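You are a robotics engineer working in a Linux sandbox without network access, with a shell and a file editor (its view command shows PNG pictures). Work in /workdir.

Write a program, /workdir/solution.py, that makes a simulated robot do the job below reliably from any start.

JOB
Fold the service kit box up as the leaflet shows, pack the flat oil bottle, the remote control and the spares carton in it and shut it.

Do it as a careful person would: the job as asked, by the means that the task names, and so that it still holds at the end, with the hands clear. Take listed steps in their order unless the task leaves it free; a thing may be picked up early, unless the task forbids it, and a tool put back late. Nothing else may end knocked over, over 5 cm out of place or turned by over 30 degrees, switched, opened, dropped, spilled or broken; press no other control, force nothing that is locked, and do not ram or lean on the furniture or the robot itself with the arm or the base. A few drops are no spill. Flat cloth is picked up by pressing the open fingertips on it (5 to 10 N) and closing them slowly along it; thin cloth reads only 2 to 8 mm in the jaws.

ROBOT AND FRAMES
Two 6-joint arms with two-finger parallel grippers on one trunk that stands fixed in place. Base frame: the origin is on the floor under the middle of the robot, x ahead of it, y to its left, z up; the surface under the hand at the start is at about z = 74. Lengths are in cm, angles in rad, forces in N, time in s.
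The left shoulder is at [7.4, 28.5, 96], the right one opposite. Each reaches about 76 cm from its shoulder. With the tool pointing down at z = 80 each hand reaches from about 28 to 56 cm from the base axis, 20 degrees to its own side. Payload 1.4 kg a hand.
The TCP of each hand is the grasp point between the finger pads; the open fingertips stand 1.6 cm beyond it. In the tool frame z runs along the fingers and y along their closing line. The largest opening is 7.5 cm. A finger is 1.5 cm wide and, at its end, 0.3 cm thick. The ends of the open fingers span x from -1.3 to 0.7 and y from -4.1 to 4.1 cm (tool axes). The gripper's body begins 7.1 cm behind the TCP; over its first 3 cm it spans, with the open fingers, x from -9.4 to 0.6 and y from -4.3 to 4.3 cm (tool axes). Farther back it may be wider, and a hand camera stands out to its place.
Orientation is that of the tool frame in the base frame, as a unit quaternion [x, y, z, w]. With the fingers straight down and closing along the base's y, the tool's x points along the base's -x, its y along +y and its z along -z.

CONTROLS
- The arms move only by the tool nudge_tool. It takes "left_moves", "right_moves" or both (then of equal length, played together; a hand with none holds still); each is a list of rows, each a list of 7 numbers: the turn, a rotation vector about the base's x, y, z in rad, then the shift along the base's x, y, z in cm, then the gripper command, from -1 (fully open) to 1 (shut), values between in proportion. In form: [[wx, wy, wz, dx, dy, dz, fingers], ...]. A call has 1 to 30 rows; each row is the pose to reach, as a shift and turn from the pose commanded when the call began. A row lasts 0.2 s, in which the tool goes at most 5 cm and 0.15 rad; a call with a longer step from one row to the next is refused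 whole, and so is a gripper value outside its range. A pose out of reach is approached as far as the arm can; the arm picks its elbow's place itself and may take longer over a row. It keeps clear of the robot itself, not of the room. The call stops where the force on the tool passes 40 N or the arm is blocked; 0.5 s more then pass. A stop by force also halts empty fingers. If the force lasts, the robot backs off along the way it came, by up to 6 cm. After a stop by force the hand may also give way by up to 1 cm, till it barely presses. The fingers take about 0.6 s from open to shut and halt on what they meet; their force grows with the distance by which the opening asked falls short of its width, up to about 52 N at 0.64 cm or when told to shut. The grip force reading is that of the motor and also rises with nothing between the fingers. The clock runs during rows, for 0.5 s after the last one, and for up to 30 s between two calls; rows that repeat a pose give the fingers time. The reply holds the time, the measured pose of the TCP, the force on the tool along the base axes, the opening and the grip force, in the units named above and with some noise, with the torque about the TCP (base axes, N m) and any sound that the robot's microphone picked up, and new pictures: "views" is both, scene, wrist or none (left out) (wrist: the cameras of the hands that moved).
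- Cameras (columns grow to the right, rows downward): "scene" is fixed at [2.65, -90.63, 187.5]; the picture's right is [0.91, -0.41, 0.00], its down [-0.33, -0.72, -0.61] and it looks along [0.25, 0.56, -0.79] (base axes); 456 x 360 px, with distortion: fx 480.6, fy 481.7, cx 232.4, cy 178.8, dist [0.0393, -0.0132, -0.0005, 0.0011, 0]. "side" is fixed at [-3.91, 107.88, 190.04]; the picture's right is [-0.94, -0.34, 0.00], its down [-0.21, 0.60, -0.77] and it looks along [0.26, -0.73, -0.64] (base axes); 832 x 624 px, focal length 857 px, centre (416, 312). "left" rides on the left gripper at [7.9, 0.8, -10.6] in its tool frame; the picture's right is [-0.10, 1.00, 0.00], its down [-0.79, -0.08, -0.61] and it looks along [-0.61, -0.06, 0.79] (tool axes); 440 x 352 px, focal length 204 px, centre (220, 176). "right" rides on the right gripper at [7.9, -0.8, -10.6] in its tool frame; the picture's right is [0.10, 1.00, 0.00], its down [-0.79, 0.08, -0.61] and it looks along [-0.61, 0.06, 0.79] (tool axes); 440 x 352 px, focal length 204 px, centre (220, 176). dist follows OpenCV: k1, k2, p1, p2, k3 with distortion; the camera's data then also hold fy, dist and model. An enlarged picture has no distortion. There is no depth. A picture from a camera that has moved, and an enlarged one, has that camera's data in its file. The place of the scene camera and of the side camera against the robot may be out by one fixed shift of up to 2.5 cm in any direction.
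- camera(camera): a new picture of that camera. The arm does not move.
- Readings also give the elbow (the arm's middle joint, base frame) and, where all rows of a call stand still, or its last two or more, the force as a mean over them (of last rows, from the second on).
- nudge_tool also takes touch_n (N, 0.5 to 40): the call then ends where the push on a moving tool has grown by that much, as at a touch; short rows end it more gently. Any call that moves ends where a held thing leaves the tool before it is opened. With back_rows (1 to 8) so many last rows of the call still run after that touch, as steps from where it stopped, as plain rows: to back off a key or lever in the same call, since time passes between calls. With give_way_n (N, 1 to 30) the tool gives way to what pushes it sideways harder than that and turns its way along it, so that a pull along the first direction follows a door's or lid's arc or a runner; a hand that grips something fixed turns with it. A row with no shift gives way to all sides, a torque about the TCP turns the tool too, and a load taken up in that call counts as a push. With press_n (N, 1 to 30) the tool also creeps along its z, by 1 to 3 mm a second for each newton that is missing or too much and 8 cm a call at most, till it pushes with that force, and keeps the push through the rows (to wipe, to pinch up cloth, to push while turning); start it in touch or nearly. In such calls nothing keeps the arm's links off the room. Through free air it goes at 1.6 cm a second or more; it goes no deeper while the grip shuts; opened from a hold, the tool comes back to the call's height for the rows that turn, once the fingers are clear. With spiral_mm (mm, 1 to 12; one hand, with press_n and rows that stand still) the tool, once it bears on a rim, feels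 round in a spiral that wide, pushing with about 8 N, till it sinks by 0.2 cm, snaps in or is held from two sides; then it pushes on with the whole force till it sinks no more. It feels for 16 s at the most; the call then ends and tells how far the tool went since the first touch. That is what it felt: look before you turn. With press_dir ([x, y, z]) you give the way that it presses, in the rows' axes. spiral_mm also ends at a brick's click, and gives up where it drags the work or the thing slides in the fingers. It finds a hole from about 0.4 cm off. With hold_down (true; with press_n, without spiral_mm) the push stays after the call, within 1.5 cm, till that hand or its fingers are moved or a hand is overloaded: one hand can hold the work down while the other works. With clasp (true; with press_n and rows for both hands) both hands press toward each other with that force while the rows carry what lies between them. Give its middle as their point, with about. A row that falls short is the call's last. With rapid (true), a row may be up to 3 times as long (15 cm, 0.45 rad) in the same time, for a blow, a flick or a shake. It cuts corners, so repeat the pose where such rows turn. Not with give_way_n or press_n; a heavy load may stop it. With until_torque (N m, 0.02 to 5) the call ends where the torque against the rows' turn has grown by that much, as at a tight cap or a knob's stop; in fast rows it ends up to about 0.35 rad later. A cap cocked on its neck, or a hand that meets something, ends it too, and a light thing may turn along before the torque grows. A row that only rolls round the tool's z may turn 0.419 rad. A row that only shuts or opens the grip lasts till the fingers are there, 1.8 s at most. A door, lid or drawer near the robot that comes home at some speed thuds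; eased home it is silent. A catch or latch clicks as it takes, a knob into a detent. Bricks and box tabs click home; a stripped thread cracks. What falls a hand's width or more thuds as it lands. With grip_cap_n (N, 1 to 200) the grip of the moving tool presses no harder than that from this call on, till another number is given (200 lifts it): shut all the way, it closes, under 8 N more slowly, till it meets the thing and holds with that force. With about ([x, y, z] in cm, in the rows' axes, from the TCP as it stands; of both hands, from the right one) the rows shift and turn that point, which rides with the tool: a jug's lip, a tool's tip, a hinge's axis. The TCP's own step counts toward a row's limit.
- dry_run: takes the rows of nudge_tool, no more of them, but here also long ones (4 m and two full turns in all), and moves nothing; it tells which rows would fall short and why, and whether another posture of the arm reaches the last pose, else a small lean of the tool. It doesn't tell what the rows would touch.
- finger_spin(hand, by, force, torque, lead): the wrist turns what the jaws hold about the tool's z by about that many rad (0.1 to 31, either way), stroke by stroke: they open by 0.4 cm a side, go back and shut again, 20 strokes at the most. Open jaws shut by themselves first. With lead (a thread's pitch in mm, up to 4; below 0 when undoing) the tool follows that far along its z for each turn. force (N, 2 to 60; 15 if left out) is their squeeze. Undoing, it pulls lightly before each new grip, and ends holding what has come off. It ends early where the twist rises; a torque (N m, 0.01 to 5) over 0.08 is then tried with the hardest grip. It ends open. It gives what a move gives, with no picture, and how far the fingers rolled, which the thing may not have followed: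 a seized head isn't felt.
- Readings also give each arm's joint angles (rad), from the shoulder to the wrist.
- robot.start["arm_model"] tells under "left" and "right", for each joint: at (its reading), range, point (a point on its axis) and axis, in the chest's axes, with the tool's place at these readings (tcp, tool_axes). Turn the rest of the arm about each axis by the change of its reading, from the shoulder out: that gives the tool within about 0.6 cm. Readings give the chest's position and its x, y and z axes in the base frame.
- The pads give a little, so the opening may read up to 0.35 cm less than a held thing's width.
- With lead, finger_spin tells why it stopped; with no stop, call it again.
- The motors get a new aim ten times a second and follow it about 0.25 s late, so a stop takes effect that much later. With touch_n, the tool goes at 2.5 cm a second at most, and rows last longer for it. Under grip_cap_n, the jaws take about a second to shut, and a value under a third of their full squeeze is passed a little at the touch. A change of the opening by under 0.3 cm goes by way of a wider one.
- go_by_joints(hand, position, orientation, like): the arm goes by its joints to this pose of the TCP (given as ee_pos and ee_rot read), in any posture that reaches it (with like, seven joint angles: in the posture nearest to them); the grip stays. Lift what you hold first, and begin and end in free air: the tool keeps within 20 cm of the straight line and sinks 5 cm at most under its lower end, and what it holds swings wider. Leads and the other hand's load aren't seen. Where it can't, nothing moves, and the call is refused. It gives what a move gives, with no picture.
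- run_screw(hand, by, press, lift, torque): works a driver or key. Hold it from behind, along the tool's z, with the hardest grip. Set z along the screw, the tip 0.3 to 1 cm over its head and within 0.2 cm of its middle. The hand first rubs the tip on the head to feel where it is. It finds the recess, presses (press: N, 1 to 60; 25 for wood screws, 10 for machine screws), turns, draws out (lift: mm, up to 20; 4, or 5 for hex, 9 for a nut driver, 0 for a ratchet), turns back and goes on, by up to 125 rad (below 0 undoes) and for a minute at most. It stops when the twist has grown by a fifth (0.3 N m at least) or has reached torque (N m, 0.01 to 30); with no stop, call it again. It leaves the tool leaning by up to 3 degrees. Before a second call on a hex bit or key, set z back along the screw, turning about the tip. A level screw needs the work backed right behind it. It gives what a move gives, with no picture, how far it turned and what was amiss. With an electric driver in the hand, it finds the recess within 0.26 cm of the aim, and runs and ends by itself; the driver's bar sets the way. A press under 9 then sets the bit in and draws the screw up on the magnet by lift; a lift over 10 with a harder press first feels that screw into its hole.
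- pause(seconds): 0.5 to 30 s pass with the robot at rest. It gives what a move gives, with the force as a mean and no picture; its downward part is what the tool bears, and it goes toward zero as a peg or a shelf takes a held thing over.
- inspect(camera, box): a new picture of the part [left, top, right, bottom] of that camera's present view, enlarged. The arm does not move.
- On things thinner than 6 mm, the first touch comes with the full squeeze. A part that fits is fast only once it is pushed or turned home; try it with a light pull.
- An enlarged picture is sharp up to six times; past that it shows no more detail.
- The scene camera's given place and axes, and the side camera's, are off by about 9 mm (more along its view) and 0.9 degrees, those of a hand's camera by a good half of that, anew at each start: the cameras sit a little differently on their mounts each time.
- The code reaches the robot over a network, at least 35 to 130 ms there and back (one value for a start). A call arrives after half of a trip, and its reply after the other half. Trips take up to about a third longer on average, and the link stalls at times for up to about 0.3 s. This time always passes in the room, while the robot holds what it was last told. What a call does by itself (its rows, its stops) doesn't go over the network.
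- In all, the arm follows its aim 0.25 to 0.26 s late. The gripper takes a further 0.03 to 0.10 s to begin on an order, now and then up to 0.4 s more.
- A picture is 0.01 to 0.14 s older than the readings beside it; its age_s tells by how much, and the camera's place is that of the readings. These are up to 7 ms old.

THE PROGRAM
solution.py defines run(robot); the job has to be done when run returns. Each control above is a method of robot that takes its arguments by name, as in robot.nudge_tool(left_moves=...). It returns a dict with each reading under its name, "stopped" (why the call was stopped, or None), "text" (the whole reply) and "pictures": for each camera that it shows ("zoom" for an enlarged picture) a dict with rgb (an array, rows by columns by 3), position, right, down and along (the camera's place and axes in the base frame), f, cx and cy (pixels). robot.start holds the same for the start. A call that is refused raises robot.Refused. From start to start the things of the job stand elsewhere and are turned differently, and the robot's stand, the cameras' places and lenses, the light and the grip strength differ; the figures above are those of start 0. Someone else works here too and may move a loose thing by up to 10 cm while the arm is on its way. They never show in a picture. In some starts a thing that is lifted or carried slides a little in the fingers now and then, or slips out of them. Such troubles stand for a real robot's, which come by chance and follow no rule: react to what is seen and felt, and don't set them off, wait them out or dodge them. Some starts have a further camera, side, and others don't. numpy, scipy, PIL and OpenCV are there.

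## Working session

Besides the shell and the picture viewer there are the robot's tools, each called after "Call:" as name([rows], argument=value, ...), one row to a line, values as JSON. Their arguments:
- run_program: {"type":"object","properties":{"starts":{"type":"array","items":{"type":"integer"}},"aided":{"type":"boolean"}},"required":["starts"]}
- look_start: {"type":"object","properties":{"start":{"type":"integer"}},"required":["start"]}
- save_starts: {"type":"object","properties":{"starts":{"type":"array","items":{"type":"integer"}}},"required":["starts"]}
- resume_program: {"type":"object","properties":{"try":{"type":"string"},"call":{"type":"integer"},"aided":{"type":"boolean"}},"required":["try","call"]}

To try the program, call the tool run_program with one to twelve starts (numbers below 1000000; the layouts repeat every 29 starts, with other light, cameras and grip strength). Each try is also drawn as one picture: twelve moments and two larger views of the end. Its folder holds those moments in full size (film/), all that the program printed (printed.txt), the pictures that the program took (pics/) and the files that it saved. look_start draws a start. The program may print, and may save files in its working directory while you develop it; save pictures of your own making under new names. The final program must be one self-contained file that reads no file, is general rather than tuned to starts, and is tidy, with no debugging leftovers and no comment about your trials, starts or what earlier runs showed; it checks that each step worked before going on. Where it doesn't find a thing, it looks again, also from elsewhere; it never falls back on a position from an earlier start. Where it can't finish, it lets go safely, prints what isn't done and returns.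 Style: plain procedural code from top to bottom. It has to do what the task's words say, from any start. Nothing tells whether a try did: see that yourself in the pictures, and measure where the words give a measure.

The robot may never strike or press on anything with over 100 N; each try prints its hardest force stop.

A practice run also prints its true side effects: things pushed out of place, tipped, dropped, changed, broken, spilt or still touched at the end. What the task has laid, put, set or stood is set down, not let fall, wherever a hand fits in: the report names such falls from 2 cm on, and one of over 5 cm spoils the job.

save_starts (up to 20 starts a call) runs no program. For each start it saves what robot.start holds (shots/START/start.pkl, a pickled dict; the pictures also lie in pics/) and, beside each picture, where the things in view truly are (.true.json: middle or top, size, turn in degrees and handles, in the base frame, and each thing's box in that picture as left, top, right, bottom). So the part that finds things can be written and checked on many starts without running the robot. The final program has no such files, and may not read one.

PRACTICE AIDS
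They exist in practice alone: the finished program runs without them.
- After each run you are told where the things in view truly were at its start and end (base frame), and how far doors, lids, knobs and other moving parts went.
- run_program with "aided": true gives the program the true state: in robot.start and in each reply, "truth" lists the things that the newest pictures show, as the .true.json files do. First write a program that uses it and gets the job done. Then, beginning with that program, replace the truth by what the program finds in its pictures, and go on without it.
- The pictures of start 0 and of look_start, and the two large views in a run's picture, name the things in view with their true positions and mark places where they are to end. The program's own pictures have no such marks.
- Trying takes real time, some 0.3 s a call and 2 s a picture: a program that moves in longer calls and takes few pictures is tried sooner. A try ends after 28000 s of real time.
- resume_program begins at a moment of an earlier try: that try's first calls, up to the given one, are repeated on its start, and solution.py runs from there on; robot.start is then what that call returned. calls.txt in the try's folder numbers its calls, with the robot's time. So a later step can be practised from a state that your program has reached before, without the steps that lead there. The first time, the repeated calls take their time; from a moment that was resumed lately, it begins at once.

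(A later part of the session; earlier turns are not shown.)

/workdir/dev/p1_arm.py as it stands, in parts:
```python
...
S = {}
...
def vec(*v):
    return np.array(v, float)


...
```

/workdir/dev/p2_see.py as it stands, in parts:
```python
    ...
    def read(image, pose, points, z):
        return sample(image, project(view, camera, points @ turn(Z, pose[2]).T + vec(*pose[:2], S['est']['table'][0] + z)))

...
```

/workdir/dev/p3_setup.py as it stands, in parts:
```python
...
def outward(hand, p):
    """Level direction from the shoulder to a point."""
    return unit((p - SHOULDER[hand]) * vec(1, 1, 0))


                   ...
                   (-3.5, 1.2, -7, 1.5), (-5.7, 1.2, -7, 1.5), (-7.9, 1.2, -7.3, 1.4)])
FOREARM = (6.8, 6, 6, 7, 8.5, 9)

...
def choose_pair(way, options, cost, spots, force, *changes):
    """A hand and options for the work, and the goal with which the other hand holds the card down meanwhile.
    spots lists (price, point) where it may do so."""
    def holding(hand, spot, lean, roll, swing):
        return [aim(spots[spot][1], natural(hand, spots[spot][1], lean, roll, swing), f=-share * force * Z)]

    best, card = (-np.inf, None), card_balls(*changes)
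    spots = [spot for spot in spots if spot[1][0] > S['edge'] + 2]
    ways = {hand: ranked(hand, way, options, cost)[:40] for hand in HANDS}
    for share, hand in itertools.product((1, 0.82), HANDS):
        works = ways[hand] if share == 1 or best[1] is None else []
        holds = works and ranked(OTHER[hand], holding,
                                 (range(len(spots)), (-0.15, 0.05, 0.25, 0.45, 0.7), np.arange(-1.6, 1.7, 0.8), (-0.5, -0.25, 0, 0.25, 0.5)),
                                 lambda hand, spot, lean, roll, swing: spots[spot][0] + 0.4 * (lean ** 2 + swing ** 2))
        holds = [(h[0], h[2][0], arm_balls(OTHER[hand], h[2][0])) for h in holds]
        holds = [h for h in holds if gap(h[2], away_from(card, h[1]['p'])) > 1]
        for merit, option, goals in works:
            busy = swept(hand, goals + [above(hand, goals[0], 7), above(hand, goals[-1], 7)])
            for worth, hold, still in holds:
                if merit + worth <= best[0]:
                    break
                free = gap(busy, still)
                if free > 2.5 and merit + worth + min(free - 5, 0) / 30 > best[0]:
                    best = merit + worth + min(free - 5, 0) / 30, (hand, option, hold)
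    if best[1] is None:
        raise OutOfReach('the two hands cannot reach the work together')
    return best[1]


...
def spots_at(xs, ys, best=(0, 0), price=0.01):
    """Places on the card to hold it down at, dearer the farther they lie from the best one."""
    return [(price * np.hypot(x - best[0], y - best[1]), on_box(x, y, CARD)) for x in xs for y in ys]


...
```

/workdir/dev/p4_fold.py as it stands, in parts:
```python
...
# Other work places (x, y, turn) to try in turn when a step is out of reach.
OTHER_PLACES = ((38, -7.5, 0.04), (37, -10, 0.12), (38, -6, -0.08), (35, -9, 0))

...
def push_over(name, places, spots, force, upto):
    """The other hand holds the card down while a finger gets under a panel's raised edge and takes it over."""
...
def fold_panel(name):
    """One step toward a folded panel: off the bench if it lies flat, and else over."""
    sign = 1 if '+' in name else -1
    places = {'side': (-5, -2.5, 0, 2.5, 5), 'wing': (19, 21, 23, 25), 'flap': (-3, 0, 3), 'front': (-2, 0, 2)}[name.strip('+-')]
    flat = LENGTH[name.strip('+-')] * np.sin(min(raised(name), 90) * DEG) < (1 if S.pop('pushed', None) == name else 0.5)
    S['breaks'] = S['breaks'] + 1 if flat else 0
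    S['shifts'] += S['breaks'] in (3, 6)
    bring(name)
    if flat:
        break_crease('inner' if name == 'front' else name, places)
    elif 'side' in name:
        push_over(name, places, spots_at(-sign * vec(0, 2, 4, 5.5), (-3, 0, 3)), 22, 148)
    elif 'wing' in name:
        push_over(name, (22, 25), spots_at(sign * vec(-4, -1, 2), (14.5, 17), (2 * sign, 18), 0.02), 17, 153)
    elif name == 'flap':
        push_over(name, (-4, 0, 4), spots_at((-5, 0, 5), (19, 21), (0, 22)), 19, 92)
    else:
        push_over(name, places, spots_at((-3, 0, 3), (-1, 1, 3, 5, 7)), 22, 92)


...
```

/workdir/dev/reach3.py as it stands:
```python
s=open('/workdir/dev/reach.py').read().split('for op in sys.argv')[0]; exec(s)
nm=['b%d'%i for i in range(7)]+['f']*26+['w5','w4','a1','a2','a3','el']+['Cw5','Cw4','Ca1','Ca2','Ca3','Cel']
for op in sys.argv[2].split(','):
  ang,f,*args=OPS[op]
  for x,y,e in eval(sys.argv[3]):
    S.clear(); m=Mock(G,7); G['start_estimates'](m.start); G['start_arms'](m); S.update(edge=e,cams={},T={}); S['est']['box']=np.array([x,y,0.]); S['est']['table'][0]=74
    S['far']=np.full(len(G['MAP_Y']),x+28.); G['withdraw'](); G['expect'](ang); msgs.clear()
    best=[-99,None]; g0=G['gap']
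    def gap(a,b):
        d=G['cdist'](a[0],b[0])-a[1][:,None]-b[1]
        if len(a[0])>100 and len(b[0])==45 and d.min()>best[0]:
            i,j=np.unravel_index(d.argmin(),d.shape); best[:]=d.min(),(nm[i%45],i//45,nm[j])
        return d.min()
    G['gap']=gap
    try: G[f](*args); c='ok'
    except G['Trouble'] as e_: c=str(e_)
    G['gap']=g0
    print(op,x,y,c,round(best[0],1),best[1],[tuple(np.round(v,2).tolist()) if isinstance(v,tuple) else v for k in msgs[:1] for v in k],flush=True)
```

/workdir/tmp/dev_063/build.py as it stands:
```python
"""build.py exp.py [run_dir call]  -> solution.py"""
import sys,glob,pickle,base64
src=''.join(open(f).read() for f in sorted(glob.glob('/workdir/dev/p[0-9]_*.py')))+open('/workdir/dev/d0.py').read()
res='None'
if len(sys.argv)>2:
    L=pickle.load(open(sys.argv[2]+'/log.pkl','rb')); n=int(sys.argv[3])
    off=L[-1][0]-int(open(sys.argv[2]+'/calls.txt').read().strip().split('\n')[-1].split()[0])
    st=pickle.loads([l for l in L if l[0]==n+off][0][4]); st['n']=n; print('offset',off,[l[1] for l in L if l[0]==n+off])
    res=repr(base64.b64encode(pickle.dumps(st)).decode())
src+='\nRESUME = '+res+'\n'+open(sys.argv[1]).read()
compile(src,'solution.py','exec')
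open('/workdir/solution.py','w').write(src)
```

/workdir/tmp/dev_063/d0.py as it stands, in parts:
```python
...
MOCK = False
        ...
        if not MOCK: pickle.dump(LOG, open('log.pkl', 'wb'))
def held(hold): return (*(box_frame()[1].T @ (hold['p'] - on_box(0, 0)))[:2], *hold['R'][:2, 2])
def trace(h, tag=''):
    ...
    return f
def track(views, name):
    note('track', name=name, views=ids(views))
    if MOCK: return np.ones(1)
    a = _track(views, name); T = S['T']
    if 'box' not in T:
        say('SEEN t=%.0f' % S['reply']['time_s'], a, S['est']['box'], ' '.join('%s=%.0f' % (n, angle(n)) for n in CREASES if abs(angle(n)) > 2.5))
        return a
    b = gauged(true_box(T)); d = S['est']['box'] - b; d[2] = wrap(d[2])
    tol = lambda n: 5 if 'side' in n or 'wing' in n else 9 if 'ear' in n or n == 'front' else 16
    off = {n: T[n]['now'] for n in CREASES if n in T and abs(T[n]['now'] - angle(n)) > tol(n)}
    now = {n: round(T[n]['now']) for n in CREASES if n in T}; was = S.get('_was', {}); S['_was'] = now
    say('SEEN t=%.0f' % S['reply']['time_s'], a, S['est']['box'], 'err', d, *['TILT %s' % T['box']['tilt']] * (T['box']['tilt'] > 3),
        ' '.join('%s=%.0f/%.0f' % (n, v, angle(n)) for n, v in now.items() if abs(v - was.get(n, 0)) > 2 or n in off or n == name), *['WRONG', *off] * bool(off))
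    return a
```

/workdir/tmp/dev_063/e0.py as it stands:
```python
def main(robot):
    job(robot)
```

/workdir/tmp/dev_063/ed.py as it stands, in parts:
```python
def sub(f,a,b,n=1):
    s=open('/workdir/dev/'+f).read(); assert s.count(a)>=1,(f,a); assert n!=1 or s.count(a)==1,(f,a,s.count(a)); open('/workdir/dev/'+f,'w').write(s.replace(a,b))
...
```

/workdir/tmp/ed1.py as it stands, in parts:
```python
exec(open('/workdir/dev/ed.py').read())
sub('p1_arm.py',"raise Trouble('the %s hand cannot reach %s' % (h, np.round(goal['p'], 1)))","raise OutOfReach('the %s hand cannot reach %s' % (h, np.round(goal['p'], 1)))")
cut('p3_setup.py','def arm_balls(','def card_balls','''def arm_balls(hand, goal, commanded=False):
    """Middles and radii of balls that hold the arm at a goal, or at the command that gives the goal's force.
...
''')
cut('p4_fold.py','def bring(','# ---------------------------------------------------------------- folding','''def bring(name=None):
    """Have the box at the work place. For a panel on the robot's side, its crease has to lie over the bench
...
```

```bash
cd /workdir; cat > tmp/ed2.py <<'EOF'
exec(open('/workdir/dev/ed.py').read())
sub('p3_setup.py',"FOREARM = (6.8, 6, 6, 7, 8.5, 9)","FOREARM = (7.3, 6, 6, 7.5, 9.3, 9.8)")
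sub('p3_setup.py',"""                if free > 2.5 and merit + worth + min(free - 5, 0) / 30 > best[0]:
                    best = merit + worth + min(free - 5, 0) / 30, (hand, option, hold)""","""                if free > 1.2 and merit + worth + min(free - 4, 0) / 20 > best[0]:
                    best = merit + worth + min(free - 4, 0) / 20, (hand, option, hold)""")
sub('p4_fold.py',"OTHER_PLACES = ((38, -7.5, 0.04), (37, -10, 0.12), (38, -6, -0.08), (35, -9, 0))","OTHER_PLACES = ((38, -12, 0), (38, -7, 0.06), (37, -10, 0.12), (35, -9, -0.08))")
sub('p4_fold.py',"push_over(name, (-4, 0, 4), spots_at((-5, 0, 5), (19, 21), (0, 22)), 19, 92)","push_over(name, (-5, -3, 0, 3, 5), spots_at((-6.5, -4, 0, 4, 6.5), (19, 21), (0, 22)), 19, 92)")
sub('d0.py',"def track(views, name):","""_draw_in = draw_in
def draw_in(name):
    if MOCK: was = S['items'][name].copy(); n0 = S['n']
    _draw_in(name)
    if MOCK:
        h = 'left' if was[1] > 0 else 'right'; S['items'][name] = was + (S['_drawn'] - np.r_[was[:2], 0]) * vec(1, 1, 0) + 2 * outward(h, S['_drawn'])
_let_go = let_go
def let_go(hand):
    S['_drawn'] = S['goal'][hand]['p'].copy(); _let_go(hand)
def track(views, name):""")
EOF
python3 tmp/ed2.py; python3 dev/build.py dev/e0.py; time sh dev/mall.sh 4 21 24 13 26 15 5 10 20 27; grep -E "draw|push flap|push side-" tmp/mock{4,21,24,13,26,15,5,10,20,27}.txt | cut -c1-150
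```

```text
== 4: park oil bottle ;drag right ;2 drag left ;drag right ;TROUBLE the two hands cannot reach the work together;drag right ;draw remote control right ;cpu 59.0 sim 1313 calls 505;
== 21: park spares carton ;drag right ;2 drag left ;drag right ;TROUBLE the two hands cannot reach the work together;drag right ;draw remote control right ;cpu 62.0 sim 1300 calls 504;
== 24: park remote control ;2 drag left ;cpu 60.8 sim 1226 calls 464;
== 13: 2 drag left ;draw remote control right ;cpu 58.8 sim 1210 calls 456;
== 26: park oil bottle ;park remote control ;4 drag left ;TROUBLE the two hands cannot reach the work together;drag right ;draw spares carton left ;cpu 67.0 sim 1371 calls 525;
== 15: park oil bottle ;4 drag left ;TROUBLE the two hands cannot reach the work together;drag right ;draw spares carton left ;cpu 65.9 sim 1317 calls 503;
== 5: ARMS 0.73;draw remote control right ;cpu 62.9 sim 1162 calls 439;
== 10: draw remote control right ;cpu 63.8 sim 1163 calls 444;
== 20: park oil bottle ;cpu 66.6 sim 1177 calls 446;
== 27: cpu 62.1 sim 1129 calls 431;
tmp/mock4.txt:[42] push side- left (5, -0.2, 0.3, -1) hold (4.0, -3.0, 0.02, 0.53)
tmp/mock4.txt:[407] push flap left (3, -0.2, 0.15, 1) hold (-6.5, 19.0, 0.16, 0.19)
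tmp/mock4.txt:[452] draw remote control right (0.7, 1.57, 0.3)
tmp/mock21.txt:[45] push side- left (5, -0.2, 0.3, -1) hold (4.0, -3.0, 0.02, 0.53)
tmp/mock21.txt:[409] push flap left (3, -0.2, 0.15, 1) hold (-6.5, 19.0, 0.16, 0.19)
tmp/mock21.txt:[454] draw remote control right (0.4, -1.57, 0)
tmp/mock24.txt:[42] push side- left (5, -0.2, 0.3, -1) hold (5.5, -3.0, -0.23, 0.17)
tmp/mock24.txt:[376] push flap left (5, -0.2, 0.15, 1) hold (-4.0, 19.0, -0.05, 0.34)
tmp/mock13.txt:[29] push side- left (2.5, -0.13, 0.3, -1) hold (5.5, -3.0, -0.24, 0.16)
tmp/mock13.txt:[362] push flap left (3, -0.2, 0.3, 1) hold (-4.0, 19.0, -0.06, 0.34)
tmp/mock13.txt:[406] draw remote control right (0.5, -1.57, 0)
tmp/mock26.txt:[62] push side- left (5, -0.2, 0.3, -1) hold (5.5, -3.0, -0.23, 0.17)
tmp/mock26.txt:[428] push flap left (3, -0.2, 0.3, 1) hold (-4.0, 19.0, -0.04, 0.34)
tmp/mock26.txt:[485] draw spares carton left (0.6, -1.57, 0)
tmp/mock15.txt:[42] push side- left (5, -0.2, 0.3, -1) hold (5.5, -3.0, -0.23, 0.17)
tmp/mock15.txt:[408] push flap left (3, -0.2, 0.3, 1) hold (-4.0, 19.0, -0.04, 0.34)
tmp/mock15.txt:[464] draw spares carton left (0.6, -1.57, 0)
tmp/mock5.txt:[30] push side- left (2.5, -0.06, 0.3, -1) hold (5.5, -3.0, -0.24, 0.15)
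tmp/mock5.txt:[345] push flap left (3, -0.2, 0.3, 1) hold (-4.0, 19.0, -0.07, 0.34)
tmp/mock5.txt:[389] draw remote control right (0.4, -1.57, 0)
tmp/mock10.txt:[35] push side- left (5, -0.06, 0.3, -1) hold (5.5, -3.0, -0.01, 0.53)
tmp/mock10.txt:[350] push flap left (3, -0.2, 0.3, 1) hold (-4.0, 19.0, -0.06, 0.34)
tmp/mock10.txt:[393] draw remote control right (0.3, -1.57, 0)
tmp/mock20.txt:[43] push side- left (5, -0.06, 0.3, -1) hold (5.5, -3.0, -0.01, 0.53)
tmp/mock20.txt:[358] push flap left (3, -0.2, 0.3, 1) hold (-4.0, 19.0, -0.07, 0.34)
tmp/mock27.txt:[32] push side- left (5, -0.06, 0.3, -1) hold (5.5, -3.0, -0.01, 0.53)
tmp/mock27.txt:[347] push flap left (3, -0.2, 0.3, 1) hold (-4.0, 19.0, -0.07, 0.34)
real	5m19.949s
user	9m48.342s
sys	0m12.687s
```

```bash
cd /workdir; grep -n "FOREARM\|free > " dev/p3_setup.py; cat > tmp/ed3.py <<'EOF'
exec(open('/workdir/dev/ed.py').read())
sub('p3_setup.py',"""                    best = merit + worth + min(free - 4, 0) / 20, (hand, option, hold)
""","""                    best = merit + worth + min(free - 4, 0) / 20, (hand, option, hold); S['_free'] = free
""")
sub('d0.py',"def held(hold): return (","def held(hold): return (S['_free'], ")
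EOF
python3 tmp/ed3.py; python3 dev/build.py dev/e0.py; python3 dev/reach3.py solution.py side-,flap "[(37.5,-9,20),(38,-7,24),(38,-11,24),(40.5,-7,28.5),(42,-9,30),(43,-9,34),(45.7,-9,34),(42,-7,30),(42,-11,30)]" | cut -c1-200
```

```text
77:FOREARM = (7.3, 6, 6, 7.5, 9.3, 9.8)
89:    return np.vstack([p + (tool[:, :3] + TIP * Z) @ R.T, arm]), np.r_[tool[:, 3], FOREARM, FOREARM]
196:                if free > 1.2 and merit + worth + min(free - 4, 0) / 20 > best[0]:
side- 37.5 -9 ok 38.1 ('a3', np.int64(3), 'b6') ['push', 'side-', 'left', (5.0, -0.06, 0.3, -1.0), 'hold', (3.73, 0.0, -3.0, 0.09, 0.61)]
side- 38 -7 ok 36.8 ('a3', np.int64(3), 'b6') ['push', 'side-', 'left', (5.0, -0.06, 0.15, -1.0), 'hold', (2.13, 0.0, -3.0, 0.07, 0.61)]
side- 38 -11 ok 36.8 ('a3', np.int64(3), 'b6') ['push', 'side-', 'left', (5.0, -0.06, 0.3, -1.0), 'hold', (2.25, 2.0, -3.0, -0.01, 0.53)]
side- 40.5 -7 ok 36.7 ('a3', np.int64(3), 'b6') ['push', 'side-', 'left', (5.0, -0.13, 0.15, -1.0), 'hold', (2.37, 0.0, -3.0, 0.09, 0.61)]
side- 42 -9 ok 35.3 ('a3', np.int64(4), 'b6') ['push', 'side-', 'left', (5.0, -0.2, 0.3, -1.0), 'hold', (3.08, 2.0, -3.0, -0.01, 0.53)]
side- 43 -9 ok 35.3 ('a3', np.int64(4), 'b6') ['push', 'side-', 'left', (5.0, -0.2, 0.3, -1.0), 'hold', (3.07, 2.0, -3.0, -0.0, 0.53)]
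side- 45.7 -9 ok 35.4 ('a3', np.int64(5), 'b6') ['push', 'side-', 'left', (5.0, -0.2, 0.3, -1.0), 'hold', (3.05, 2.0, -3.0, 0.01, 0.53)]
side- 42 -7 ok 34.0 ('a3', np.int64(4), 'b6') ['push', 'side-', 'left', (5.0, -0.2, 0.3, -1.0), 'hold', (3.09, 2.0, -3.0, -0.03, 0.53)]
side- 42 -11 ok 36.6 ('a3', np.int64(4), 'b6') ['push', 'side-', 'left', (5.0, -0.2, 0.3, -1.0), 'hold', (3.07, 2.0, -3.0, 0.01, 0.53)]
flap 37.5 -9 ok 8.8 ('w5', np.int64(7), 'b6') ['push', 'flap', 'left', (3.0, -0.2, 0.3, 1.0), 'hold', (1.85, -4.0, 19.0, -0.07, 0.34)]
flap 38 -7 ok 7.8 ('f', np.int64(5), 'b1') ['push', 'flap', 'left', (3.0, -0.2, 0.3, 1.0), 'hold', (1.82, -4.0, 19.0, -0.07, 0.34)]
flap 38 -11 ok 10.6 ('w5', np.int64(7), 'b6') ['push', 'flap', 'left', (3.0, -0.2, 0.3, 1.0), 'hold', (1.78, -4.0, 19.0, -0.06, 0.34)]
flap 40.5 -7 ok 8.0 ('w5', np.int64(7), 'b6') ['push', 'flap', 'left', (3.0, -0.2, 0.3, 1.0), 'hold', (1.57, -4.0, 19.0, -0.06, 0.34)]
flap 42 -9 the two hands cannot reach the work together 1.2 ('b6', np.int64(8), 'w5') []
flap 43 -9 the two hands cannot reach the work together 1.1 ('b6', np.int64(8), 'w5') []
flap 45.7 -9 the two hands cannot reach the work together -0.1 ('b6', np.int64(8), 'b4') []
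flap 42 -7 the two hands cannot reach the work together 1.2 ('b6', np.int64(8), 'w5') []
flap 42 -11 ok 13.7 ('w5', np.int64(6), 'b6') ['push', 'flap', 'left', (3.0, -0.2, 0.15, 1.0), 'hold', (2.6, -6.5, 19.0, 0.27, 0.34)]
```

```bash
cd /workdir; cat > tmp/ed3.py <<'EOF'
exec(open('/workdir/dev/ed.py').read())
sub('p3_setup.py',"FOREARM = (7.3, 6, 6, 7.5, 9.3, 9.8)","FOREARM = (6.8, 6, 6, 8, 10.3, 10.8)")
sub('p3_setup.py',"if free > 1.2 and","if free > 1.5 and")
sub('reach.py',"OPS={","OPS={'near':({'side-':20},'fold_panel','side-'),")
EOF
python3 tmp/ed3.py; python3 dev/build.py dev/e0.py; (python3 dev/reach3.py solution.py near,flap "[(37.5,-9,20),(38,-7,24),(38,-11,24),(40.5,-7,28.5),(42,-9,30),(43,-9,34),(45.7,-9,34),(42,-7,30),(42,-11,30)]" > tmp/r1.txt &  python3 dev/reach3.py solution.py side+,wing+,wing-,ear+,ear-,rear+,rear-,front,roll,back,shut "[(38,-9,20),(38,-7,24),(43,-9,34)]" > tmp/r2.txt; wait); cat tmp/r1.txt tmp/r2.txt | sed -E "s/ok [0-9.-]+ \([^)]*\)[^)]*\)//" | cut -c1-170
```

```text
near 37.5 -9  ['push', 'side-', 'left', (5.0, -0.06, 0.3, -1.0), 'hold', (3.95, 5.5, -3.0, -0.01, 0.53)]
near 38 -7  ['push', 'side-', 'left', (5.0, -0.06, 0.15, -1.0), 'hold', (3.37, 4.0, -3.0, 0.1, 0.6)]
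near 38 -11  ['push', 'side-', 'left', (5.0, -0.06, 0.3, -1.0), 'hold', (2.08, 5.5, -3.0, -0.23, 0.17)]
near 40.5 -7  ['push', 'side-', 'left', (2.5, -0.13, 0.3, -1.0), 'hold', (1.82, 4.0, -3.0, -0.03, 0.53)]
near 42 -9  ['push', 'side-', 'left', (5.0, -0.2, 0.3, -1.0), 'hold', (2.5, 5.5, -3.0, -0.23, 0.17)]
near 43 -9  ['push', 'side-', 'left', (5.0, -0.2, 0.3, -1.0), 'hold', (2.27, 5.5, -3.0, -0.23, 0.17)]
near 45.7 -9  ['push', 'side-', 'left', (5.0, -0.2, 0.3, -1.0), 'hold', (1.9, 4.0, -3.0, -0.23, 0.17)]
near 42 -7  ['push', 'side-', 'left', (5.0, -0.2, 0.3, -1.0), 'hold', (2.75, 5.5, -3.0, -0.24, 0.16)]
near 42 -11  ['push', 'side-', 'left', (5.0, -0.2, 0.3, -1.0), 'hold', (2.04, 4.0, -3.0, -0.23, 0.18)]
flap 37.5 -9  ['push', 'flap', 'left', (0.0, -0.2, 0.3, 1.0), 'hold', (1.52, -4.0, 19.0, -0.07, 0.34)]
flap 38 -7  ['push', 'flap', 'left', (0.0, -0.2, 0.3, 1.0), 'hold', (1.51, -4.0, 19.0, -0.07, 0.34)]
flap 38 -11  ['push', 'flap', 'left', (3.0, -0.2, 0.3, 1.0), 'hold', (2.28, -4.0, 19.0, -0.06, 0.34)]
flap 40.5 -7  ['push', 'flap', 'left', (5.0, -0.2, 0.15, 1.0), 'hold', (1.85, -4.0, 19.0, -0.06, 0.34)]
flap 42 -9  ['push', 'flap', 'left', (5.0, -0.2, 0.15, 1.0), 'hold', (3.43, -6.5, 19.0, 0.15, 0.2)]
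flap 43 -9  ['push', 'flap', 'left', (3.0, -0.2, 0.15, 1.0), 'hold', (2.55, -6.5, 19.0, 0.26, 0.35)]
flap 45.7 -9 the two hands cannot reach the work together 0.9 ('b6', np.int64(8), 'w5') []
flap 42 -7  ['push', 'flap', 'left', (5.0, -0.2, 0.15, 1.0), 'hold', (1.7, -4.0, 19.0, -0.05, 0.34)]
flap 42 -11  ['push', 'flap', 'left', (5.0, -0.2, 0.15, 1.0), 'hold', (1.63, -4.0, 19.0, -0.03, 0.34)]
side+ 38 -9  ['push', 'side+', 'right', (-5.0, -0.2, 0.3, 1.0), 'hold', (3.96, -5.5, 3.0, 0.03, -0.04)]
side+ 38 -7  ['push', 'side+', 'right', (-5.0, -0.2, 0.3, 1.0), 'hold', (4.02, -4.0, 3.0, 0.03, -0.04)]
side+ 43 -9  ['push', 'side+', 'right', (-5.0, -0.06, 0.3, 1.0), 'hold', (2.39, -5.5, 3.0, 0.03, -0.04)]
wing+ 38 -9  ['push', 'wing+', 'left', (25.0, -0.2, -0.15, -1.0), 'hold', (3.7, -1.0, 17.0, 0.34, 0.03)]
wing+ 38 -7  ['push', 'wing+', 'left', (25.0, -0.2, -0.15, -1.0), 'hold', (3.54, -1.0, 17.0, 0.34, 0.04)]
wing+ 43 -9  ['push', 'wing+', 'left', (25.0, -0.13, -0.3, -1.0), 'hold', (4.02, -1.0, 14.5, 0.34, -0.01)]
wing- 38 -9  ['push', 'wing-', 'left', (25.0, -0.06, 0.3, 1.0), 'hold', (5.49, -2.0, 14.5, 0.08, 0.48)]
wing- 38 -7  ['push', 'wing-', 'left', (25.0, -0.06, 0.3, 1.0), 'hold', (5.51, -2.0, 14.5, 0.07, 0.48)]
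wing- 43 -9  ['push', 'wing-', 'left', (25.0, -0.2, 0.3, 1.0), 'hold', (3.47, 1.0, 14.5, 0.18, 0.17)]
ear+ 38 -9  ['ear', 'ear+', 'right', (-0.15, 1.8, 0.25), 'hold', (5.29, 0.0, 6.0, 0.03, -0.04)]
ear+ 38 -7  ['ear', 'ear+', 'right', (-0.15, 1.8, 0.25), 'hold', (4.92, 0.0, 6.0, 0.04, -0.03)]
ear+ 43 -9  ['ear', 'ear+', 'right', (0.25, 0.9, 0.5), 'hold', (4.12, -4.0, 2.0, 0.03, -0.04)]
ear- 38 -9  ['ear', 'ear-', 'right', (0.05, 1.2, 0.5), 'hold', (7.32, 0.0, 6.0, 0.03, -0.04)]
ear- 38 -7  ['ear', 'ear-', 'right', (0.45, -1.2, 0.5), 'hold', (5.45, 0.0, 6.0, 0.04, -0.03)]
ear- 43 -9  ['ear', 'ear-', 'right', (0.25, 1.5, 0.25), 'hold', (5.11, 0.0, 6.0, 0.04, -0.03)]
rear+ 38 -9  ['ear', 'rear+', 'left', (0.25, 0.3, -0.5), 'hold', (4.84, 0.0, -2.0, 0.04, 0.03)]
rear+ 38 -7  ['ear', 'rear+', 'left', (0.05, -1.8, -0.5), 'hold', (4.8, -4.0, -2.0, 0.04, 0.03)]
rear+ 43 -9  ['ear', 'rear+', 'left', (0.45, -1.2, -0.5), 'hold', (3.99, 0.0, -2.0, 0.04, 0.02)]
rear- 38 -9  ['ear', 'rear-', 'left', (0.45, -1.8, -0.5), 'hold', (4.39, -4.0, -2.0, 0.04, 0.03)]
rear- 38 -7  ['ear', 'rear-', 'left', (0.45, -1.8, -0.5), 'hold', (4.3, -4.0, -2.0, 0.04, 0.03)]
rear- 43 -9  ['ear', 'rear-', 'left', (0.45, -1.8, -0.25), 'hold', (5.7, 0.0, -6.0, 0.05, 0.02)]
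front 38 -9  ['push', 'front', 'right', (0.0, -0.2, 0.0, -1.0), 'hold', (5.1, -3.0, 7.0, -0.15, -0.2)]
front 38 -7  ['push', 'front', 'right', (0.0, -0.2, 0.0, -1.0), 'hold', (5.13, -3.0, 7.0, -0.14, -0.21)]
front 43 -9  ['push', 'front', 'right', (0.0, -0.2, 0.0, -1.0), 'hold', (2.91, 0.0, 7.0, 0.04, -0.03)]
roll 38 -9  ['roll', 'right', (0.0, -0.0, -1.0), 'hold', (3.94, -3.0, 7.0, -0.15, -0.2)]
roll 38 -7  ['roll', 'right', (0.0, -0.0, -1.0), 'hold', (3.81, -3.0, 7.0, -0.14, -0.21)]
roll 43 -9  ['roll', 'right', (0.0, 0.15, -1.0), 'hold', (1.76, 0.0, 7.0, 0.04, -0.03)]
back 38 -9  ['raise', 'left', (0.0, -0.3, 1.0, -30.0, 60.0), 'hold', (4.49, 0.0, 0.0, 0.04, 0.03)]
back 38 -7  ['raise', 'left', (0.0, -0.3, 1.0, -30.0, 60.0), 'hold', (4.68, 0.0, 0.0, 0.04, 0.03)]
back 43 -9  ['raise', 'left', (-4.0, -0.3, 1.0, -30.0, 60.0), 'hold', (4.37, 0.0, 0.0, 0.04, 0.02)]
shut 38 -9  ['lower', 'left', (0.25, -0.9, -0.25), 'hold', (4.57, -3.0, -7.95, -0.16, 0.46)]
shut 38 -7  ['lower', 'left', (0.25, -0.9, -0.25), 'hold', (4.66, -3.0, -7.95, -0.18, 0.45)]
shut 43 -9  ['lower', 'left', (0.25, -1.2, -0.25), 'hold', (4.0, -3.0, -7.95, -0.13, 0.46)]
```

Call:
run_program(starts=[4,5,13,21,24,1,2,3,6,8,10,12], aided=true)

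```text
start 4: the program ran to its end; ended at 1787 s after 711 calls; force stops 0; side effects: none; picture: runs/065_start4/film.png
truly, at the start (base frame, cm): service kit box middle [46.8, 1.0, 74.1], turned -4.0 degrees; flat oil bottle middle [44.3, -25.2, 75.0], turned 159.0 degrees; service kit box inside top [46.8, 1.2, 74.3], turned -4.0 degrees; remote control middle [76.1, -19.7, 74.8], turned -80.0 degrees; spares carton middle [48.8, 39.9, 75.0], turned -19.0 degrees; service kit box left back ear middle [35.0, 12.3, 74.1], turned to 0.0 degrees (shut 90.0, open 0.0); service kit box left side middle [34.3, 1.8, 74.1], turned to 0.0 degrees (shut 90.0, open 0.0); service kit box left lid wing middle [36.6, 22.7, 74.1], turned to 0.0 degrees (shut 90.0, open 0.0); service kit box left front ear middle [33.6, -8.9, 74.1], turned to -0.0 degrees (shut 90.0, open 0.0); service kit box back wall middle [47.5, 11.6, 74.1], turned to -0.0 degrees (shut 90.0, open 0.0); service kit box lid middle [48.1, 21.6, 74.1], turned to 0.0 degrees (shut 90.0, open 0.0); service kit box front wall middle [46.2, -9.5, 74.1], turned to -0.0 degrees (shut 90.0, open 0.0); iron flywheel middle [55.5, -74.5, 75.2], turned -65.0 degrees; service kit box wall top middle [46.0, -12.2, 74.1], turned to -0.0 degrees (shut 90.0, open 0.0); service kit box inner wall middle [45.9, -14.9, 74.1], turned to -0.0 degrees (shut 90.0, open 0.0); service kit box lid flap middle [48.7, 31.2, 74.1], turned to 0.0 degrees (shut 90.0, open 0.0)
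truly, at the end (base frame, cm): service kit box middle [43.1, -12.2, 74.1], turned 0.0 degrees; flat oil bottle middle [37.1, -12.7, 75.3], turned -180.0 degrees; service kit box inside top [43.1, -12.0, 74.3], turned 0.0 degrees; remote control middle [49.0, -12.5, 75.1], turned 0.0 degrees; spares carton middle [43.0, -8.7, 75.3], turned 179.0 degrees; service kit box wall top middle [43.1, -20.0, 79.0], turned to 80.3 degrees (shut 90.0, open 0.0); service kit box left front ear middle [35.8, -20.0, 76.5], turned to 89.6 degrees (shut 90.0, open 0.0); service kit box front wall middle [43.1, -20.4, 76.6], turned to 89.5 degrees (shut 90.0, open 0.0); service kit box inner wall middle [43.1, -19.6, 76.7], turned to 98.7 degrees (shut 90.0, open 0.0); service kit box lid flap middle [43.1, -19.2, 76.7], turned to 86.2 degrees (shut 90.0, open 0.0); service kit box right front ear middle [50.3, -20.1, 76.6], turned to 89.6 degrees (shut 90.0, open 0.0); red lead middle [41.0, 56.7, 74.3]; service kit box left side middle [33.0, -12.1, 76.6], turned to 90.1 degrees (shut 90.0, open 0.0); service kit box left lid wing middle [33.5, -11.7, 76.9], turned to 92.1 degrees (shut 90.0, open 0.0); service kit box lid middle [43.1, -11.5, 78.8], turned to 93.6 degrees (shut 90.0, open 0.0); service kit box right lid wing middle [52.7, -11.8, 76.9], turned to 93.1 degrees (shut 90.0, open 0.0)
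truly, parts that move: service kit box left back ear turns from 90 (shut) to 0 (open) degrees: 0 at the start, -62.8 to 154.7 on the way, 90.4 at the end; service kit box left side turns from 90 (shut) to 0 (open) degrees: 0 at the start, 0 to 156.3 on the way, 90.1 at the end; service kit box left lid wing turns from 90 (shut) to 0 (open) degrees: 0 at the start, 0 to 154.3 on the way, 92.1 at the end; service kit box left front ear turns from 90 (shut) to 0 (open) degrees: -0 at the start, -62.8 to 149.5 on the way, 89.6 at the end; service kit box back wall turns from 90 (shut) to 0 (open) degrees: -0 at the start, -1 to 90.5 on the way, 87.5 at the end; service kit box lid turns from 90 (shut) to 0 (open) degrees: 0 at the start, -0.7 to 93.6 on the way, 93.6 at the end; service kit box front wall turns from 90 (shut) to 0 (open) degrees: -0 at the start, -0.1 to 90.9 on the way, 89.5 at the end; service kit box wall top turns from 90 (shut) to 0 (open) degrees: -0 at the start, -0 to 98.4 on the way, 80.3 at the end
Trying again, because the two hands cannot reach the work together.
Trying again, because the oil bottle slipped out of the fingers.
Trying again, because the remote control is not where it was.
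The box is folded, packed and shut.

start 5: the program ran to its end; ended at 1684 s after 658 calls; force stops 0; side effects: none; picture: runs/065_start5/film.png
truly, at the start (base frame, cm): service kit box middle [44.8, -10.8, 74.1], turned -5.0 degrees; flat oil bottle middle [35.2, -37.0, 75.0], turned 23.0 degrees; service kit box inside top [44.8, -10.6, 74.3], turned -5.0 degrees; remote control middle [65.1, -43.8, 74.8], turned -157.0 degrees; spares carton middle [34.3, 33.0, 75.0], turned 34.0 degrees; service kit box left front ear middle [31.3, -20.3, 74.1], turned to -0.0 degrees (shut 90.0, open 0.0); service kit box left back ear middle [33.3, 0.9, 74.1], turned to 0.0 degrees (shut 90.0, open 0.0); service kit box left lid wing middle [35.3, 11.1, 74.1], turned to 0.0 degrees (shut 90.0, open 0.0); service kit box inner wall middle [43.3, -26.7, 74.1], turned to -0.0 degrees (shut 90.0, open 0.0); service kit box wall top middle [43.5, -24.1, 74.1], turned to -0.0 degrees (shut 90.0, open 0.0); service kit box front wall middle [43.8, -21.3, 74.1], turned to -0.0 degrees (shut 90.0, open 0.0); service kit box left side middle [32.3, -9.6, 74.1], turned to 0.0 degrees (shut 90.0, open 0.0); service kit box back wall middle [45.8, -0.3, 74.1], turned to -0.0 degrees (shut 90.0, open 0.0); service kit box lid middle [46.7, 9.7, 74.1], turned to 0.0 degrees (shut 90.0, open 0.0); service kit box lid flap middle [47.6, 19.3, 74.1], turned to 0.0 degrees (shut 90.0, open 0.0); service kit box right front ear middle [56.3, -22.7, 74.1], turned to -0.0 degrees (shut 90.0, open 0.0)
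truly, at the end (base frame, cm): service kit box middle [40.2, -8.4, 74.1], turned 2.0 degrees; flat oil bottle middle [34.1, -9.3, 75.3], turned -178.0 degrees; service kit box inside top [40.2, -8.3, 74.3], turned 2.0 degrees; remote control middle [45.9, -8.3, 75.1], turned 2.0 degrees; spares carton middle [39.9, -5.0, 75.3], turned 2.0 degrees; red lead middle [36.0, 46.7, 74.3]; service kit box wall top middle [40.4, -16.3, 79.0], turned to 79.8 degrees (shut 90.0, open 0.0); service kit box left front ear middle [33.2, -16.5, 76.6], turned to 89.6 degrees (shut 90.0, open 0.0); service kit box front wall middle [40.5, -16.6, 76.6], turned to 89.5 degrees (shut 90.0, open 0.0); service kit box inner wall middle [40.4, -15.9, 76.7], turned to 99.2 degrees (shut 90.0, open 0.0); service kit box lid flap middle [40.4, -15.5, 76.6], turned to 85.8 degrees (shut 90.0, open 0.0); red plug middle [33.6, 57.3, 74.6], turned 0.0 degrees; red plug middle [38.4, 57.3, 74.6], turned 0.0 degrees; service kit box right front ear middle [47.7, -16.0, 76.6], turned to 89.6 degrees (shut 90.0, open 0.0); brown lead middle [45.0, 56.2, 74.3]; service kit box lid middle [40.2, -7.7, 78.8], turned to 93.9 degrees (shut 90.0, open 0.0)
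truly, parts that move: service kit box left front ear turns from 90 (shut) to 0 (open) degrees: -0 at the start, -41 to 153.9 on the way, 89.6 at the end; service kit box left back ear turns from 90 (shut) to 0 (open) degrees: 0 at the start, -41 to 153.1 on the way, 89.4 at the end; service kit box left lid wing turns from 90 (shut) to 0 (open) degrees: 0 at the start, 0 to 157.8 on the way, 93.6 at the end; service kit box inner wall turns from 90 (shut) to 0 (open) degrees: -0 at the start, -0.1 to 111.6 on the way, 99.2 at the end; service kit box wall top turns from 90 (shut) to 0 (open) degrees: -0 at the start, -0 to 98.1 on the way, 79.8 at the end; service kit box front wall turns from 90 (shut) to 0 (open) degrees: -0 at the start, -0.2 to 90.6 on the way, 89.5 at the end; service kit box left side turns from 90 (shut) to 0 (open) degrees: 0 at the start, 0 to 149.9 on the way, 89.6 at the end; service kit box back wall turns from 90 (shut) to 0 (open) degrees: -0 at the start, -0.9 to 90.5 on the way, 87.5 at the end
Trying again, because the left hand lost its touch.
The box is folded, packed and shut.

start 13: the program ran to its end; ended at 1534 s after 600 calls; force stops 0; side effects: none; picture: runs/065_start13/film.png
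truly, at the start (base frame, cm): service kit box middle [41.3, -12.5, 74.1], turned 5.0 degrees; flat oil bottle middle [47.3, -35.9, 75.0], turned -123.0 degrees; service kit box inside top [41.3, -12.3, 74.3], turned 5.0 degrees; remote control middle [70.9, -25.4, 74.8], turned 51.0 degrees; spares carton middle [64.3, 30.0, 75.0], turned -40.0 degrees; service kit box left lid wing middle [28.0, 7.4, 74.1], turned to 0.0 degrees (shut 90.0, open 0.0); service kit box lid middle [39.5, 8.1, 74.1], turned to 0.0 degrees (shut 90.0, open 0.0); service kit box lid flap middle [38.6, 17.7, 74.1], turned to 0.0 degrees (shut 90.0, open 0.0); service kit box left back ear middle [27.9, -3.1, 74.1], turned to 0.0 degrees (shut 90.0, open 0.0); service kit box back wall middle [40.4, -1.9, 74.1], turned to -0.0 degrees (shut 90.0, open 0.0); service kit box left side middle [28.8, -13.6, 74.1], turned to 0.0 degrees (shut 90.0, open 0.0); service kit box right lid wing middle [51.0, 9.4, 74.1], turned to 0.0 degrees (shut 90.0, open 0.0); service kit box left front ear middle [29.8, -24.3, 74.1], turned to -0.0 degrees (shut 90.0, open 0.0); service kit box right back ear middle [52.9, -0.9, 74.1], turned to 0.0 degrees (shut 90.0, open 0.0); service kit box front wall middle [42.3, -23.0, 74.1], turned to -0.0 degrees (shut 90.0, open 0.0); service kit box wall top middle [42.5, -25.7, 74.1], turned to -0.0 degrees (shut 90.0, open 0.0)
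truly, at the end (base frame, cm): service kit box middle [40.0, -7.4, 74.1], turned -2.0 degrees; flat oil bottle middle [34.2, -8.3, 75.3], turned 0.0 degrees; service kit box inside top [40.1, -7.3, 74.3], turned -2.0 degrees; remote control middle [53.9, -26.7, 74.8], turned 52.0 degrees; spares carton middle [64.3, 30.0, 75.0], turned -40.0 degrees; service kit box lid flap middle [40.9, 19.6, 83.7], turned to 58.5 degrees (shut 90.0, open 0.0); service kit box wall top middle [39.8, -15.3, 79.0], turned to 79.1 degrees (shut 90.0, open 0.0); service kit box lid middle [40.6, 12.3, 78.9], turned to -0.3 degrees (shut 90.0, open 0.0); service kit box front wall middle [39.8, -15.6, 76.6], turned to 89.5 degrees (shut 90.0, open 0.0); service kit box inner wall middle [39.8, -14.9, 76.7], turned to 99.8 degrees (shut 90.0, open 0.0); service kit box right lid wing middle [50.5, 11.5, 80.7], turned to 84.3 degrees (shut 90.0, open 0.0); service kit box left lid wing middle [31.2, 12.1, 80.7], turned to 96.6 degrees (shut 90.0, open 0.0); service kit box right front ear middle [47.1, -15.5, 76.6], turned to 89.6 degrees (shut 90.0, open 0.0); service kit box left front ear middle [32.6, -15.0, 76.6], turned to 89.6 degrees (shut 90.0, open 0.0); service kit box right side middle [50.2, -7.7, 76.6], turned to 88.8 degrees (shut 90.0, open 0.0); service kit box left side middle [29.9, -7.1, 76.6], turned to 89.4 degrees (shut 90.0, open 0.0)
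truly, parts that move: service kit box left lid wing turns from 90 (shut) to 0 (open) degrees: 0 at the start, 0 to 161.2 on the way, 96.6 at the end; service kit box lid turns from 90 (shut) to 0 (open) degrees: 0 at the start, -0.3 to 12 on the way, -0.3 at the end; service kit box lid flap turns from 90 (shut) to 0 (open) degrees: 0 at the start, 0 to 122.3 on the way, 58.5 at the end; service kit box left back ear turns from 90 (shut) to 0 (open) degrees: 0 at the start, -27.9 to 155 on the way, 90.7 at the end; service kit box back wall turns from 90 (shut) to 0 (open) degrees: -0 at the start, -0.5 to 53.3 on the way, 22.5 at the end; service kit box left side turns from 90 (shut) to 0 (open) degrees: 0 at the start, 0 to 146.7 on the way, 89.4 at the end; service kit box right lid wing turns from 90 (shut) to 0 (open) degrees: 0 at the start, 0 to 146.1 on the way, 84.3 at the end; service kit box left front ear turns from 90 (shut) to 0 (open) degrees: -0 at the start, -27.9 to 148.6 on the way, 89.6 at the end
Trying again, because the left hand lost its touch.
Trying again, because the remote control is not where it was.
Trying again, because the remote control is not where it was.
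Trying again, because the remote control is not where it was.
Trying again, because the remote control is not where it was.
Stopped because pack remote control did not work. Not done: packing it, shutting it.

start 21: the program ran to its end; ended at 1657 s after 658 calls; force stops 1, the hardest at 40 N; side effects: none; picture: runs/065_start21/film.png
truly, at the start (base frame, cm): service kit box middle [51.2, -11.6, 74.1], turned 32.0 degrees; flat oil bottle middle [44.4, -39.0, 75.0], turned -172.0 degrees; service kit box inside top [51.1, -11.5, 74.3], turned 32.0 degrees; remote control middle [69.2, -38.4, 74.8], turned -81.0 degrees; spares carton middle [49.0, 27.9, 75.0], turned 100.0 degrees; service kit box left lid wing middle [30.3, 0.0, 74.1], turned to 0.0 degrees (shut 90.0, open 0.0); service kit box lid flap middle [35.1, 14.0, 74.1], turned to 0.0 degrees (shut 90.0, open 0.0); service kit box lid middle [40.2, 5.9, 74.1], turned to -0.0 degrees (shut 90.0, open 0.0); service kit box left back ear middle [35.0, -9.3, 74.1], turned to 0.0 degrees (shut 90.0, open 0.0); service kit box back wall middle [45.6, -2.6, 74.1], turned to -0.0 degrees (shut 90.0, open 0.0); service kit box right lid wing middle [49.9, 12.3, 74.1], turned to 0.0 degrees (shut 90.0, open 0.0); service kit box left side middle [40.5, -18.3, 74.1], turned to 0.0 degrees (shut 90.0, open 0.0); service kit box right back ear middle [56.2, 4.0, 74.1], turned to 0.0 degrees (shut 90.0, open 0.0); service kit box right side middle [61.8, -4.9, 74.1], turned to 0.0 degrees (shut 90.0, open 0.0); service kit box left front ear middle [46.2, -27.4, 74.1], turned to -0.0 degrees (shut 90.0, open 0.0); red lead middle [41.0, 41.7, 74.3]
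truly, at the end (base frame, cm): service kit box middle [43.1, -11.9, 74.1], turned 1.0 degrees; flat oil bottle middle [37.4, -12.8, 75.3], turned 3.0 degrees; service kit box inside top [43.1, -11.7, 74.3], turned 1.0 degrees; remote control middle [48.9, -12.1, 75.1], turned 1.0 degrees; spares carton middle [42.9, -8.1, 75.3], turned 2.0 degrees; red lead middle [41.0, 41.7, 74.3]; service kit box wall top middle [43.2, -19.7, 79.0], turned to 80.3 degrees (shut 90.0, open 0.0); service kit box left front ear middle [36.0, -19.8, 76.5], turned to 89.6 degrees (shut 90.0, open 0.0); service kit box front wall middle [43.2, -20.1, 76.6], turned to 89.5 degrees (shut 90.0, open 0.0); service kit box inner wall middle [43.2, -19.3, 76.7], turned to 98.7 degrees (shut 90.0, open 0.0); red plug middle [38.6, 52.3, 74.6], turned 0.0 degrees; service kit box lid flap middle [43.2, -18.9, 76.7], turned to 86.0 degrees (shut 90.0, open 0.0); red plug middle [43.4, 52.3, 74.6], turned 0.0 degrees; service kit box right front ear middle [50.4, -19.6, 76.5], turned to 89.6 degrees (shut 90.0, open 0.0); service kit box left side middle [33.0, -12.0, 76.6], turned to 90.2 degrees (shut 90.0, open 0.0); service kit box left lid wing middle [33.6, -11.6, 76.9], turned to 94.7 degrees (shut 90.0, open 0.0)
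truly, parts that move: service kit box left lid wing turns from 90 (shut) to 0 (open) degrees: 0 at the start, 0 to 158.5 on the way, 94.7 at the end; service kit box lid flap turns from 90 (shut) to 0 (open) degrees: 0 at the start, 0 to 124.9 on the way, 86 at the end; service kit box lid turns from 90 (shut) to 0 (open) degrees: -0 at the start, -0.5 to 93.7 on the way, 93.7 at the end; service kit box left back ear turns from 90 (shut) to 0 (open) degrees: 0 at the start, -33.6 to 151.7 on the way, 89.4 at the end; service kit box back wall turns from 90 (shut) to 0 (open) degrees: -0 at the start, -1.5 to 90.5 on the way, 87.5 at the end; service kit box right lid wing turns from 90 (shut) to 0 (open) degrees: 0 at the start, 0 to 161.9 on the way, 96.6 at the end; service kit box left side turns from 90 (shut) to 0 (open) degrees: 0 at the start, 0 to 148 on the way, 90.2 at the end; service kit box right back ear turns from 90 (shut) to 0 (open) degrees: 0 at the start, -20.3 to 151.5 on the way, 89.4 at the end
Trying again, because the two hands cannot reach the work together.
The box is folded, packed and shut.

start 24: the program ran to its end; ended at 1538 s after 605 calls; force stops 0; side effects: none; picture: runs/065_start24/film.png
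truly, at the start (base frame, cm): service kit box middle [46.2, -6.3, 74.1], turned -14.0 degrees; flat oil bottle middle [50.8, -44.7, 75.0], turned -162.0 degrees; service kit box inside top [46.3, -6.1, 74.3], turned -14.0 degrees; remote control middle [49.3, -32.3, 74.8], turned -111.0 degrees; spares carton middle [52.9, 37.3, 75.0], turned 112.0 degrees; service kit box left back ear middle [36.5, 6.9, 74.1], turned to 0.0 degrees (shut 90.0, open 0.0); service kit box left side middle [34.0, -3.3, 74.1], turned to 0.0 degrees (shut 90.0, open 0.0); service kit box left lid wing middle [39.9, 16.8, 74.1], turned to 0.0 degrees (shut 90.0, open 0.0); service kit box back wall middle [48.7, 4.0, 74.1], turned to -0.0 degrees (shut 90.0, open 0.0); service kit box lid middle [51.1, 13.8, 74.1], turned to 0.0 degrees (shut 90.0, open 0.0); service kit box left front ear middle [31.5, -13.7, 74.1], turned to -0.0 degrees (shut 90.0, open 0.0); service kit box lid flap middle [53.3, 23.1, 74.1], turned to 0.0 degrees (shut 90.0, open 0.0); service kit box front wall middle [43.7, -16.5, 74.1], turned to -0.0 degrees (shut 90.0, open 0.0); service kit box wall top middle [43.1, -19.2, 74.1], turned to -0.0 degrees (shut 90.0, open 0.0); service kit box right back ear middle [60.9, 1.0, 74.1], turned to 0.0 degrees (shut 90.0, open 0.0); service kit box right lid wing middle [62.4, 11.4, 74.1], turned to 0.0 degrees (shut 90.0, open 0.0)
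truly, at the end (base frame, cm): service kit box middle [39.7, -10.0, 74.1], turned -3.0 degrees; flat oil bottle middle [33.6, -10.2, 75.3], turned -1.0 degrees; service kit box inside top [39.7, -9.9, 74.3], turned -3.0 degrees; remote control middle [45.3, -11.0, 75.1], turned -5.0 degrees; spares carton middle [39.8, -6.5, 75.3], turned -3.0 degrees; red lead middle [36.0, 46.7, 74.3]; service kit box wall top middle [39.3, -17.9, 79.0], turned to 79.4 degrees (shut 90.0, open 0.0); service kit box left front ear middle [32.0, -17.4, 76.6], turned to 89.6 degrees (shut 90.0, open 0.0); service kit box front wall middle [39.3, -18.2, 76.6], turned to 89.5 degrees (shut 90.0, open 0.0); service kit box inner wall middle [39.3, -17.5, 76.7], turned to 99.6 degrees (shut 90.0, open 0.0); service kit box lid flap middle [39.3, -17.1, 76.8], turned to 88.9 degrees (shut 90.0, open 0.0); red plug middle [33.6, 57.3, 74.6], turned 0.0 degrees; red plug middle [38.4, 57.3, 74.6], turned 0.0 degrees; service kit box right front ear middle [46.5, -18.3, 76.6], turned to 89.6 degrees (shut 90.0, open 0.0); brown lead middle [45.0, 56.2, 74.3]; service kit box lid middle [39.8, -9.5, 78.8], turned to 91.3 degrees (shut 90.0, open 0.0)
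truly, parts that move: service kit box left back ear turns from 90 (shut) to 0 (open) degrees: 0 at the start, -27.9 to 155.6 on the way, 91 at the end; service kit box left side turns from 90 (shut) to 0 (open) degrees: 0 at the start, 0 to 146.7 on the way, 89.3 at the end; service kit box left lid wing turns from 90 (shut) to 0 (open) degrees: 0 at the start, 0 to 156.6 on the way, 93.6 at the end; service kit box back wall turns from 90 (shut) to 0 (open) degrees: -0 at the start, -0.4 to 90.5 on the way, 89.6 at the end; service kit box lid turns from 90 (shut) to 0 (open) degrees: 0 at the start, -0.4 to 91.3 on the way, 91.3 at the end; service kit box left front ear turns from 90 (shut) to 0 (open) degrees: -0 at the start, -27.9 to 151.6 on the way, 89.6 at the end; service kit box lid flap turns from 90 (shut) to 0 (open) degrees: 0 at the start, 0 to 122.6 on the way, 88.9 at the end; service kit box front wall turns from 90 (shut) to 0 (open) degrees: -0 at the start, -0.2 to 90.6 on the way, 89.5 at the end
Trying again, because the right hand did not get through.
The box is folded, packed and shut.

start 1: the program ran to its end; ended at 1524 s after 602 calls; force stops 0; side effects: none; picture: runs/065_start1/film.png
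truly, at the start (base frame, cm): service kit box middle [47.8, 7.6, 74.1], turned 152.0 degrees; flat oil bottle middle [37.1, -31.6, 75.0], turned -77.0 degrees; service kit box inside top [47.7, 7.5, 74.3], turned 152.0 degrees; remote control middle [54.3, -29.3, 74.8], turned 152.0 degrees; spares carton middle [39.7, 40.6, 75.0], turned -98.0 degrees; service kit box right side middle [36.7, 13.4, 74.1], turned to 0.0 degrees (shut 90.0, open 0.0); service kit box right back ear middle [31.8, 4.1, 74.1], turned to 0.0 degrees (shut 90.0, open 0.0); service kit box lid flap middle [33.8, -19.2, 74.1], turned to 0.0 degrees (shut 90.0, open 0.0); service kit box lid middle [38.3, -10.7, 74.1], turned to 0.0 degrees (shut 90.0, open 0.0); service kit box right lid wing middle [27.9, -5.6, 74.1], turned to 0.0 degrees (shut 90.0, open 0.0); service kit box right front ear middle [41.7, 23.0, 74.1], turned to -0.0 degrees (shut 90.0, open 0.0); service kit box back wall middle [42.9, -1.8, 74.1], turned to -0.0 degrees (shut 90.0, open 0.0); service kit box left lid wing middle [48.4, -16.3, 74.1], turned to 0.0 degrees (shut 90.0, open 0.0); service kit box front wall middle [52.7, 17.0, 74.1], turned to -0.0 degrees (shut 90.0, open 0.0); service kit box wall top middle [54.0, 19.4, 74.1], turned to -0.0 degrees (shut 90.0, open 0.0); service kit box inner wall middle [55.2, 21.8, 74.1], turned to 0.0 degrees (shut 90.0, open 0.0)
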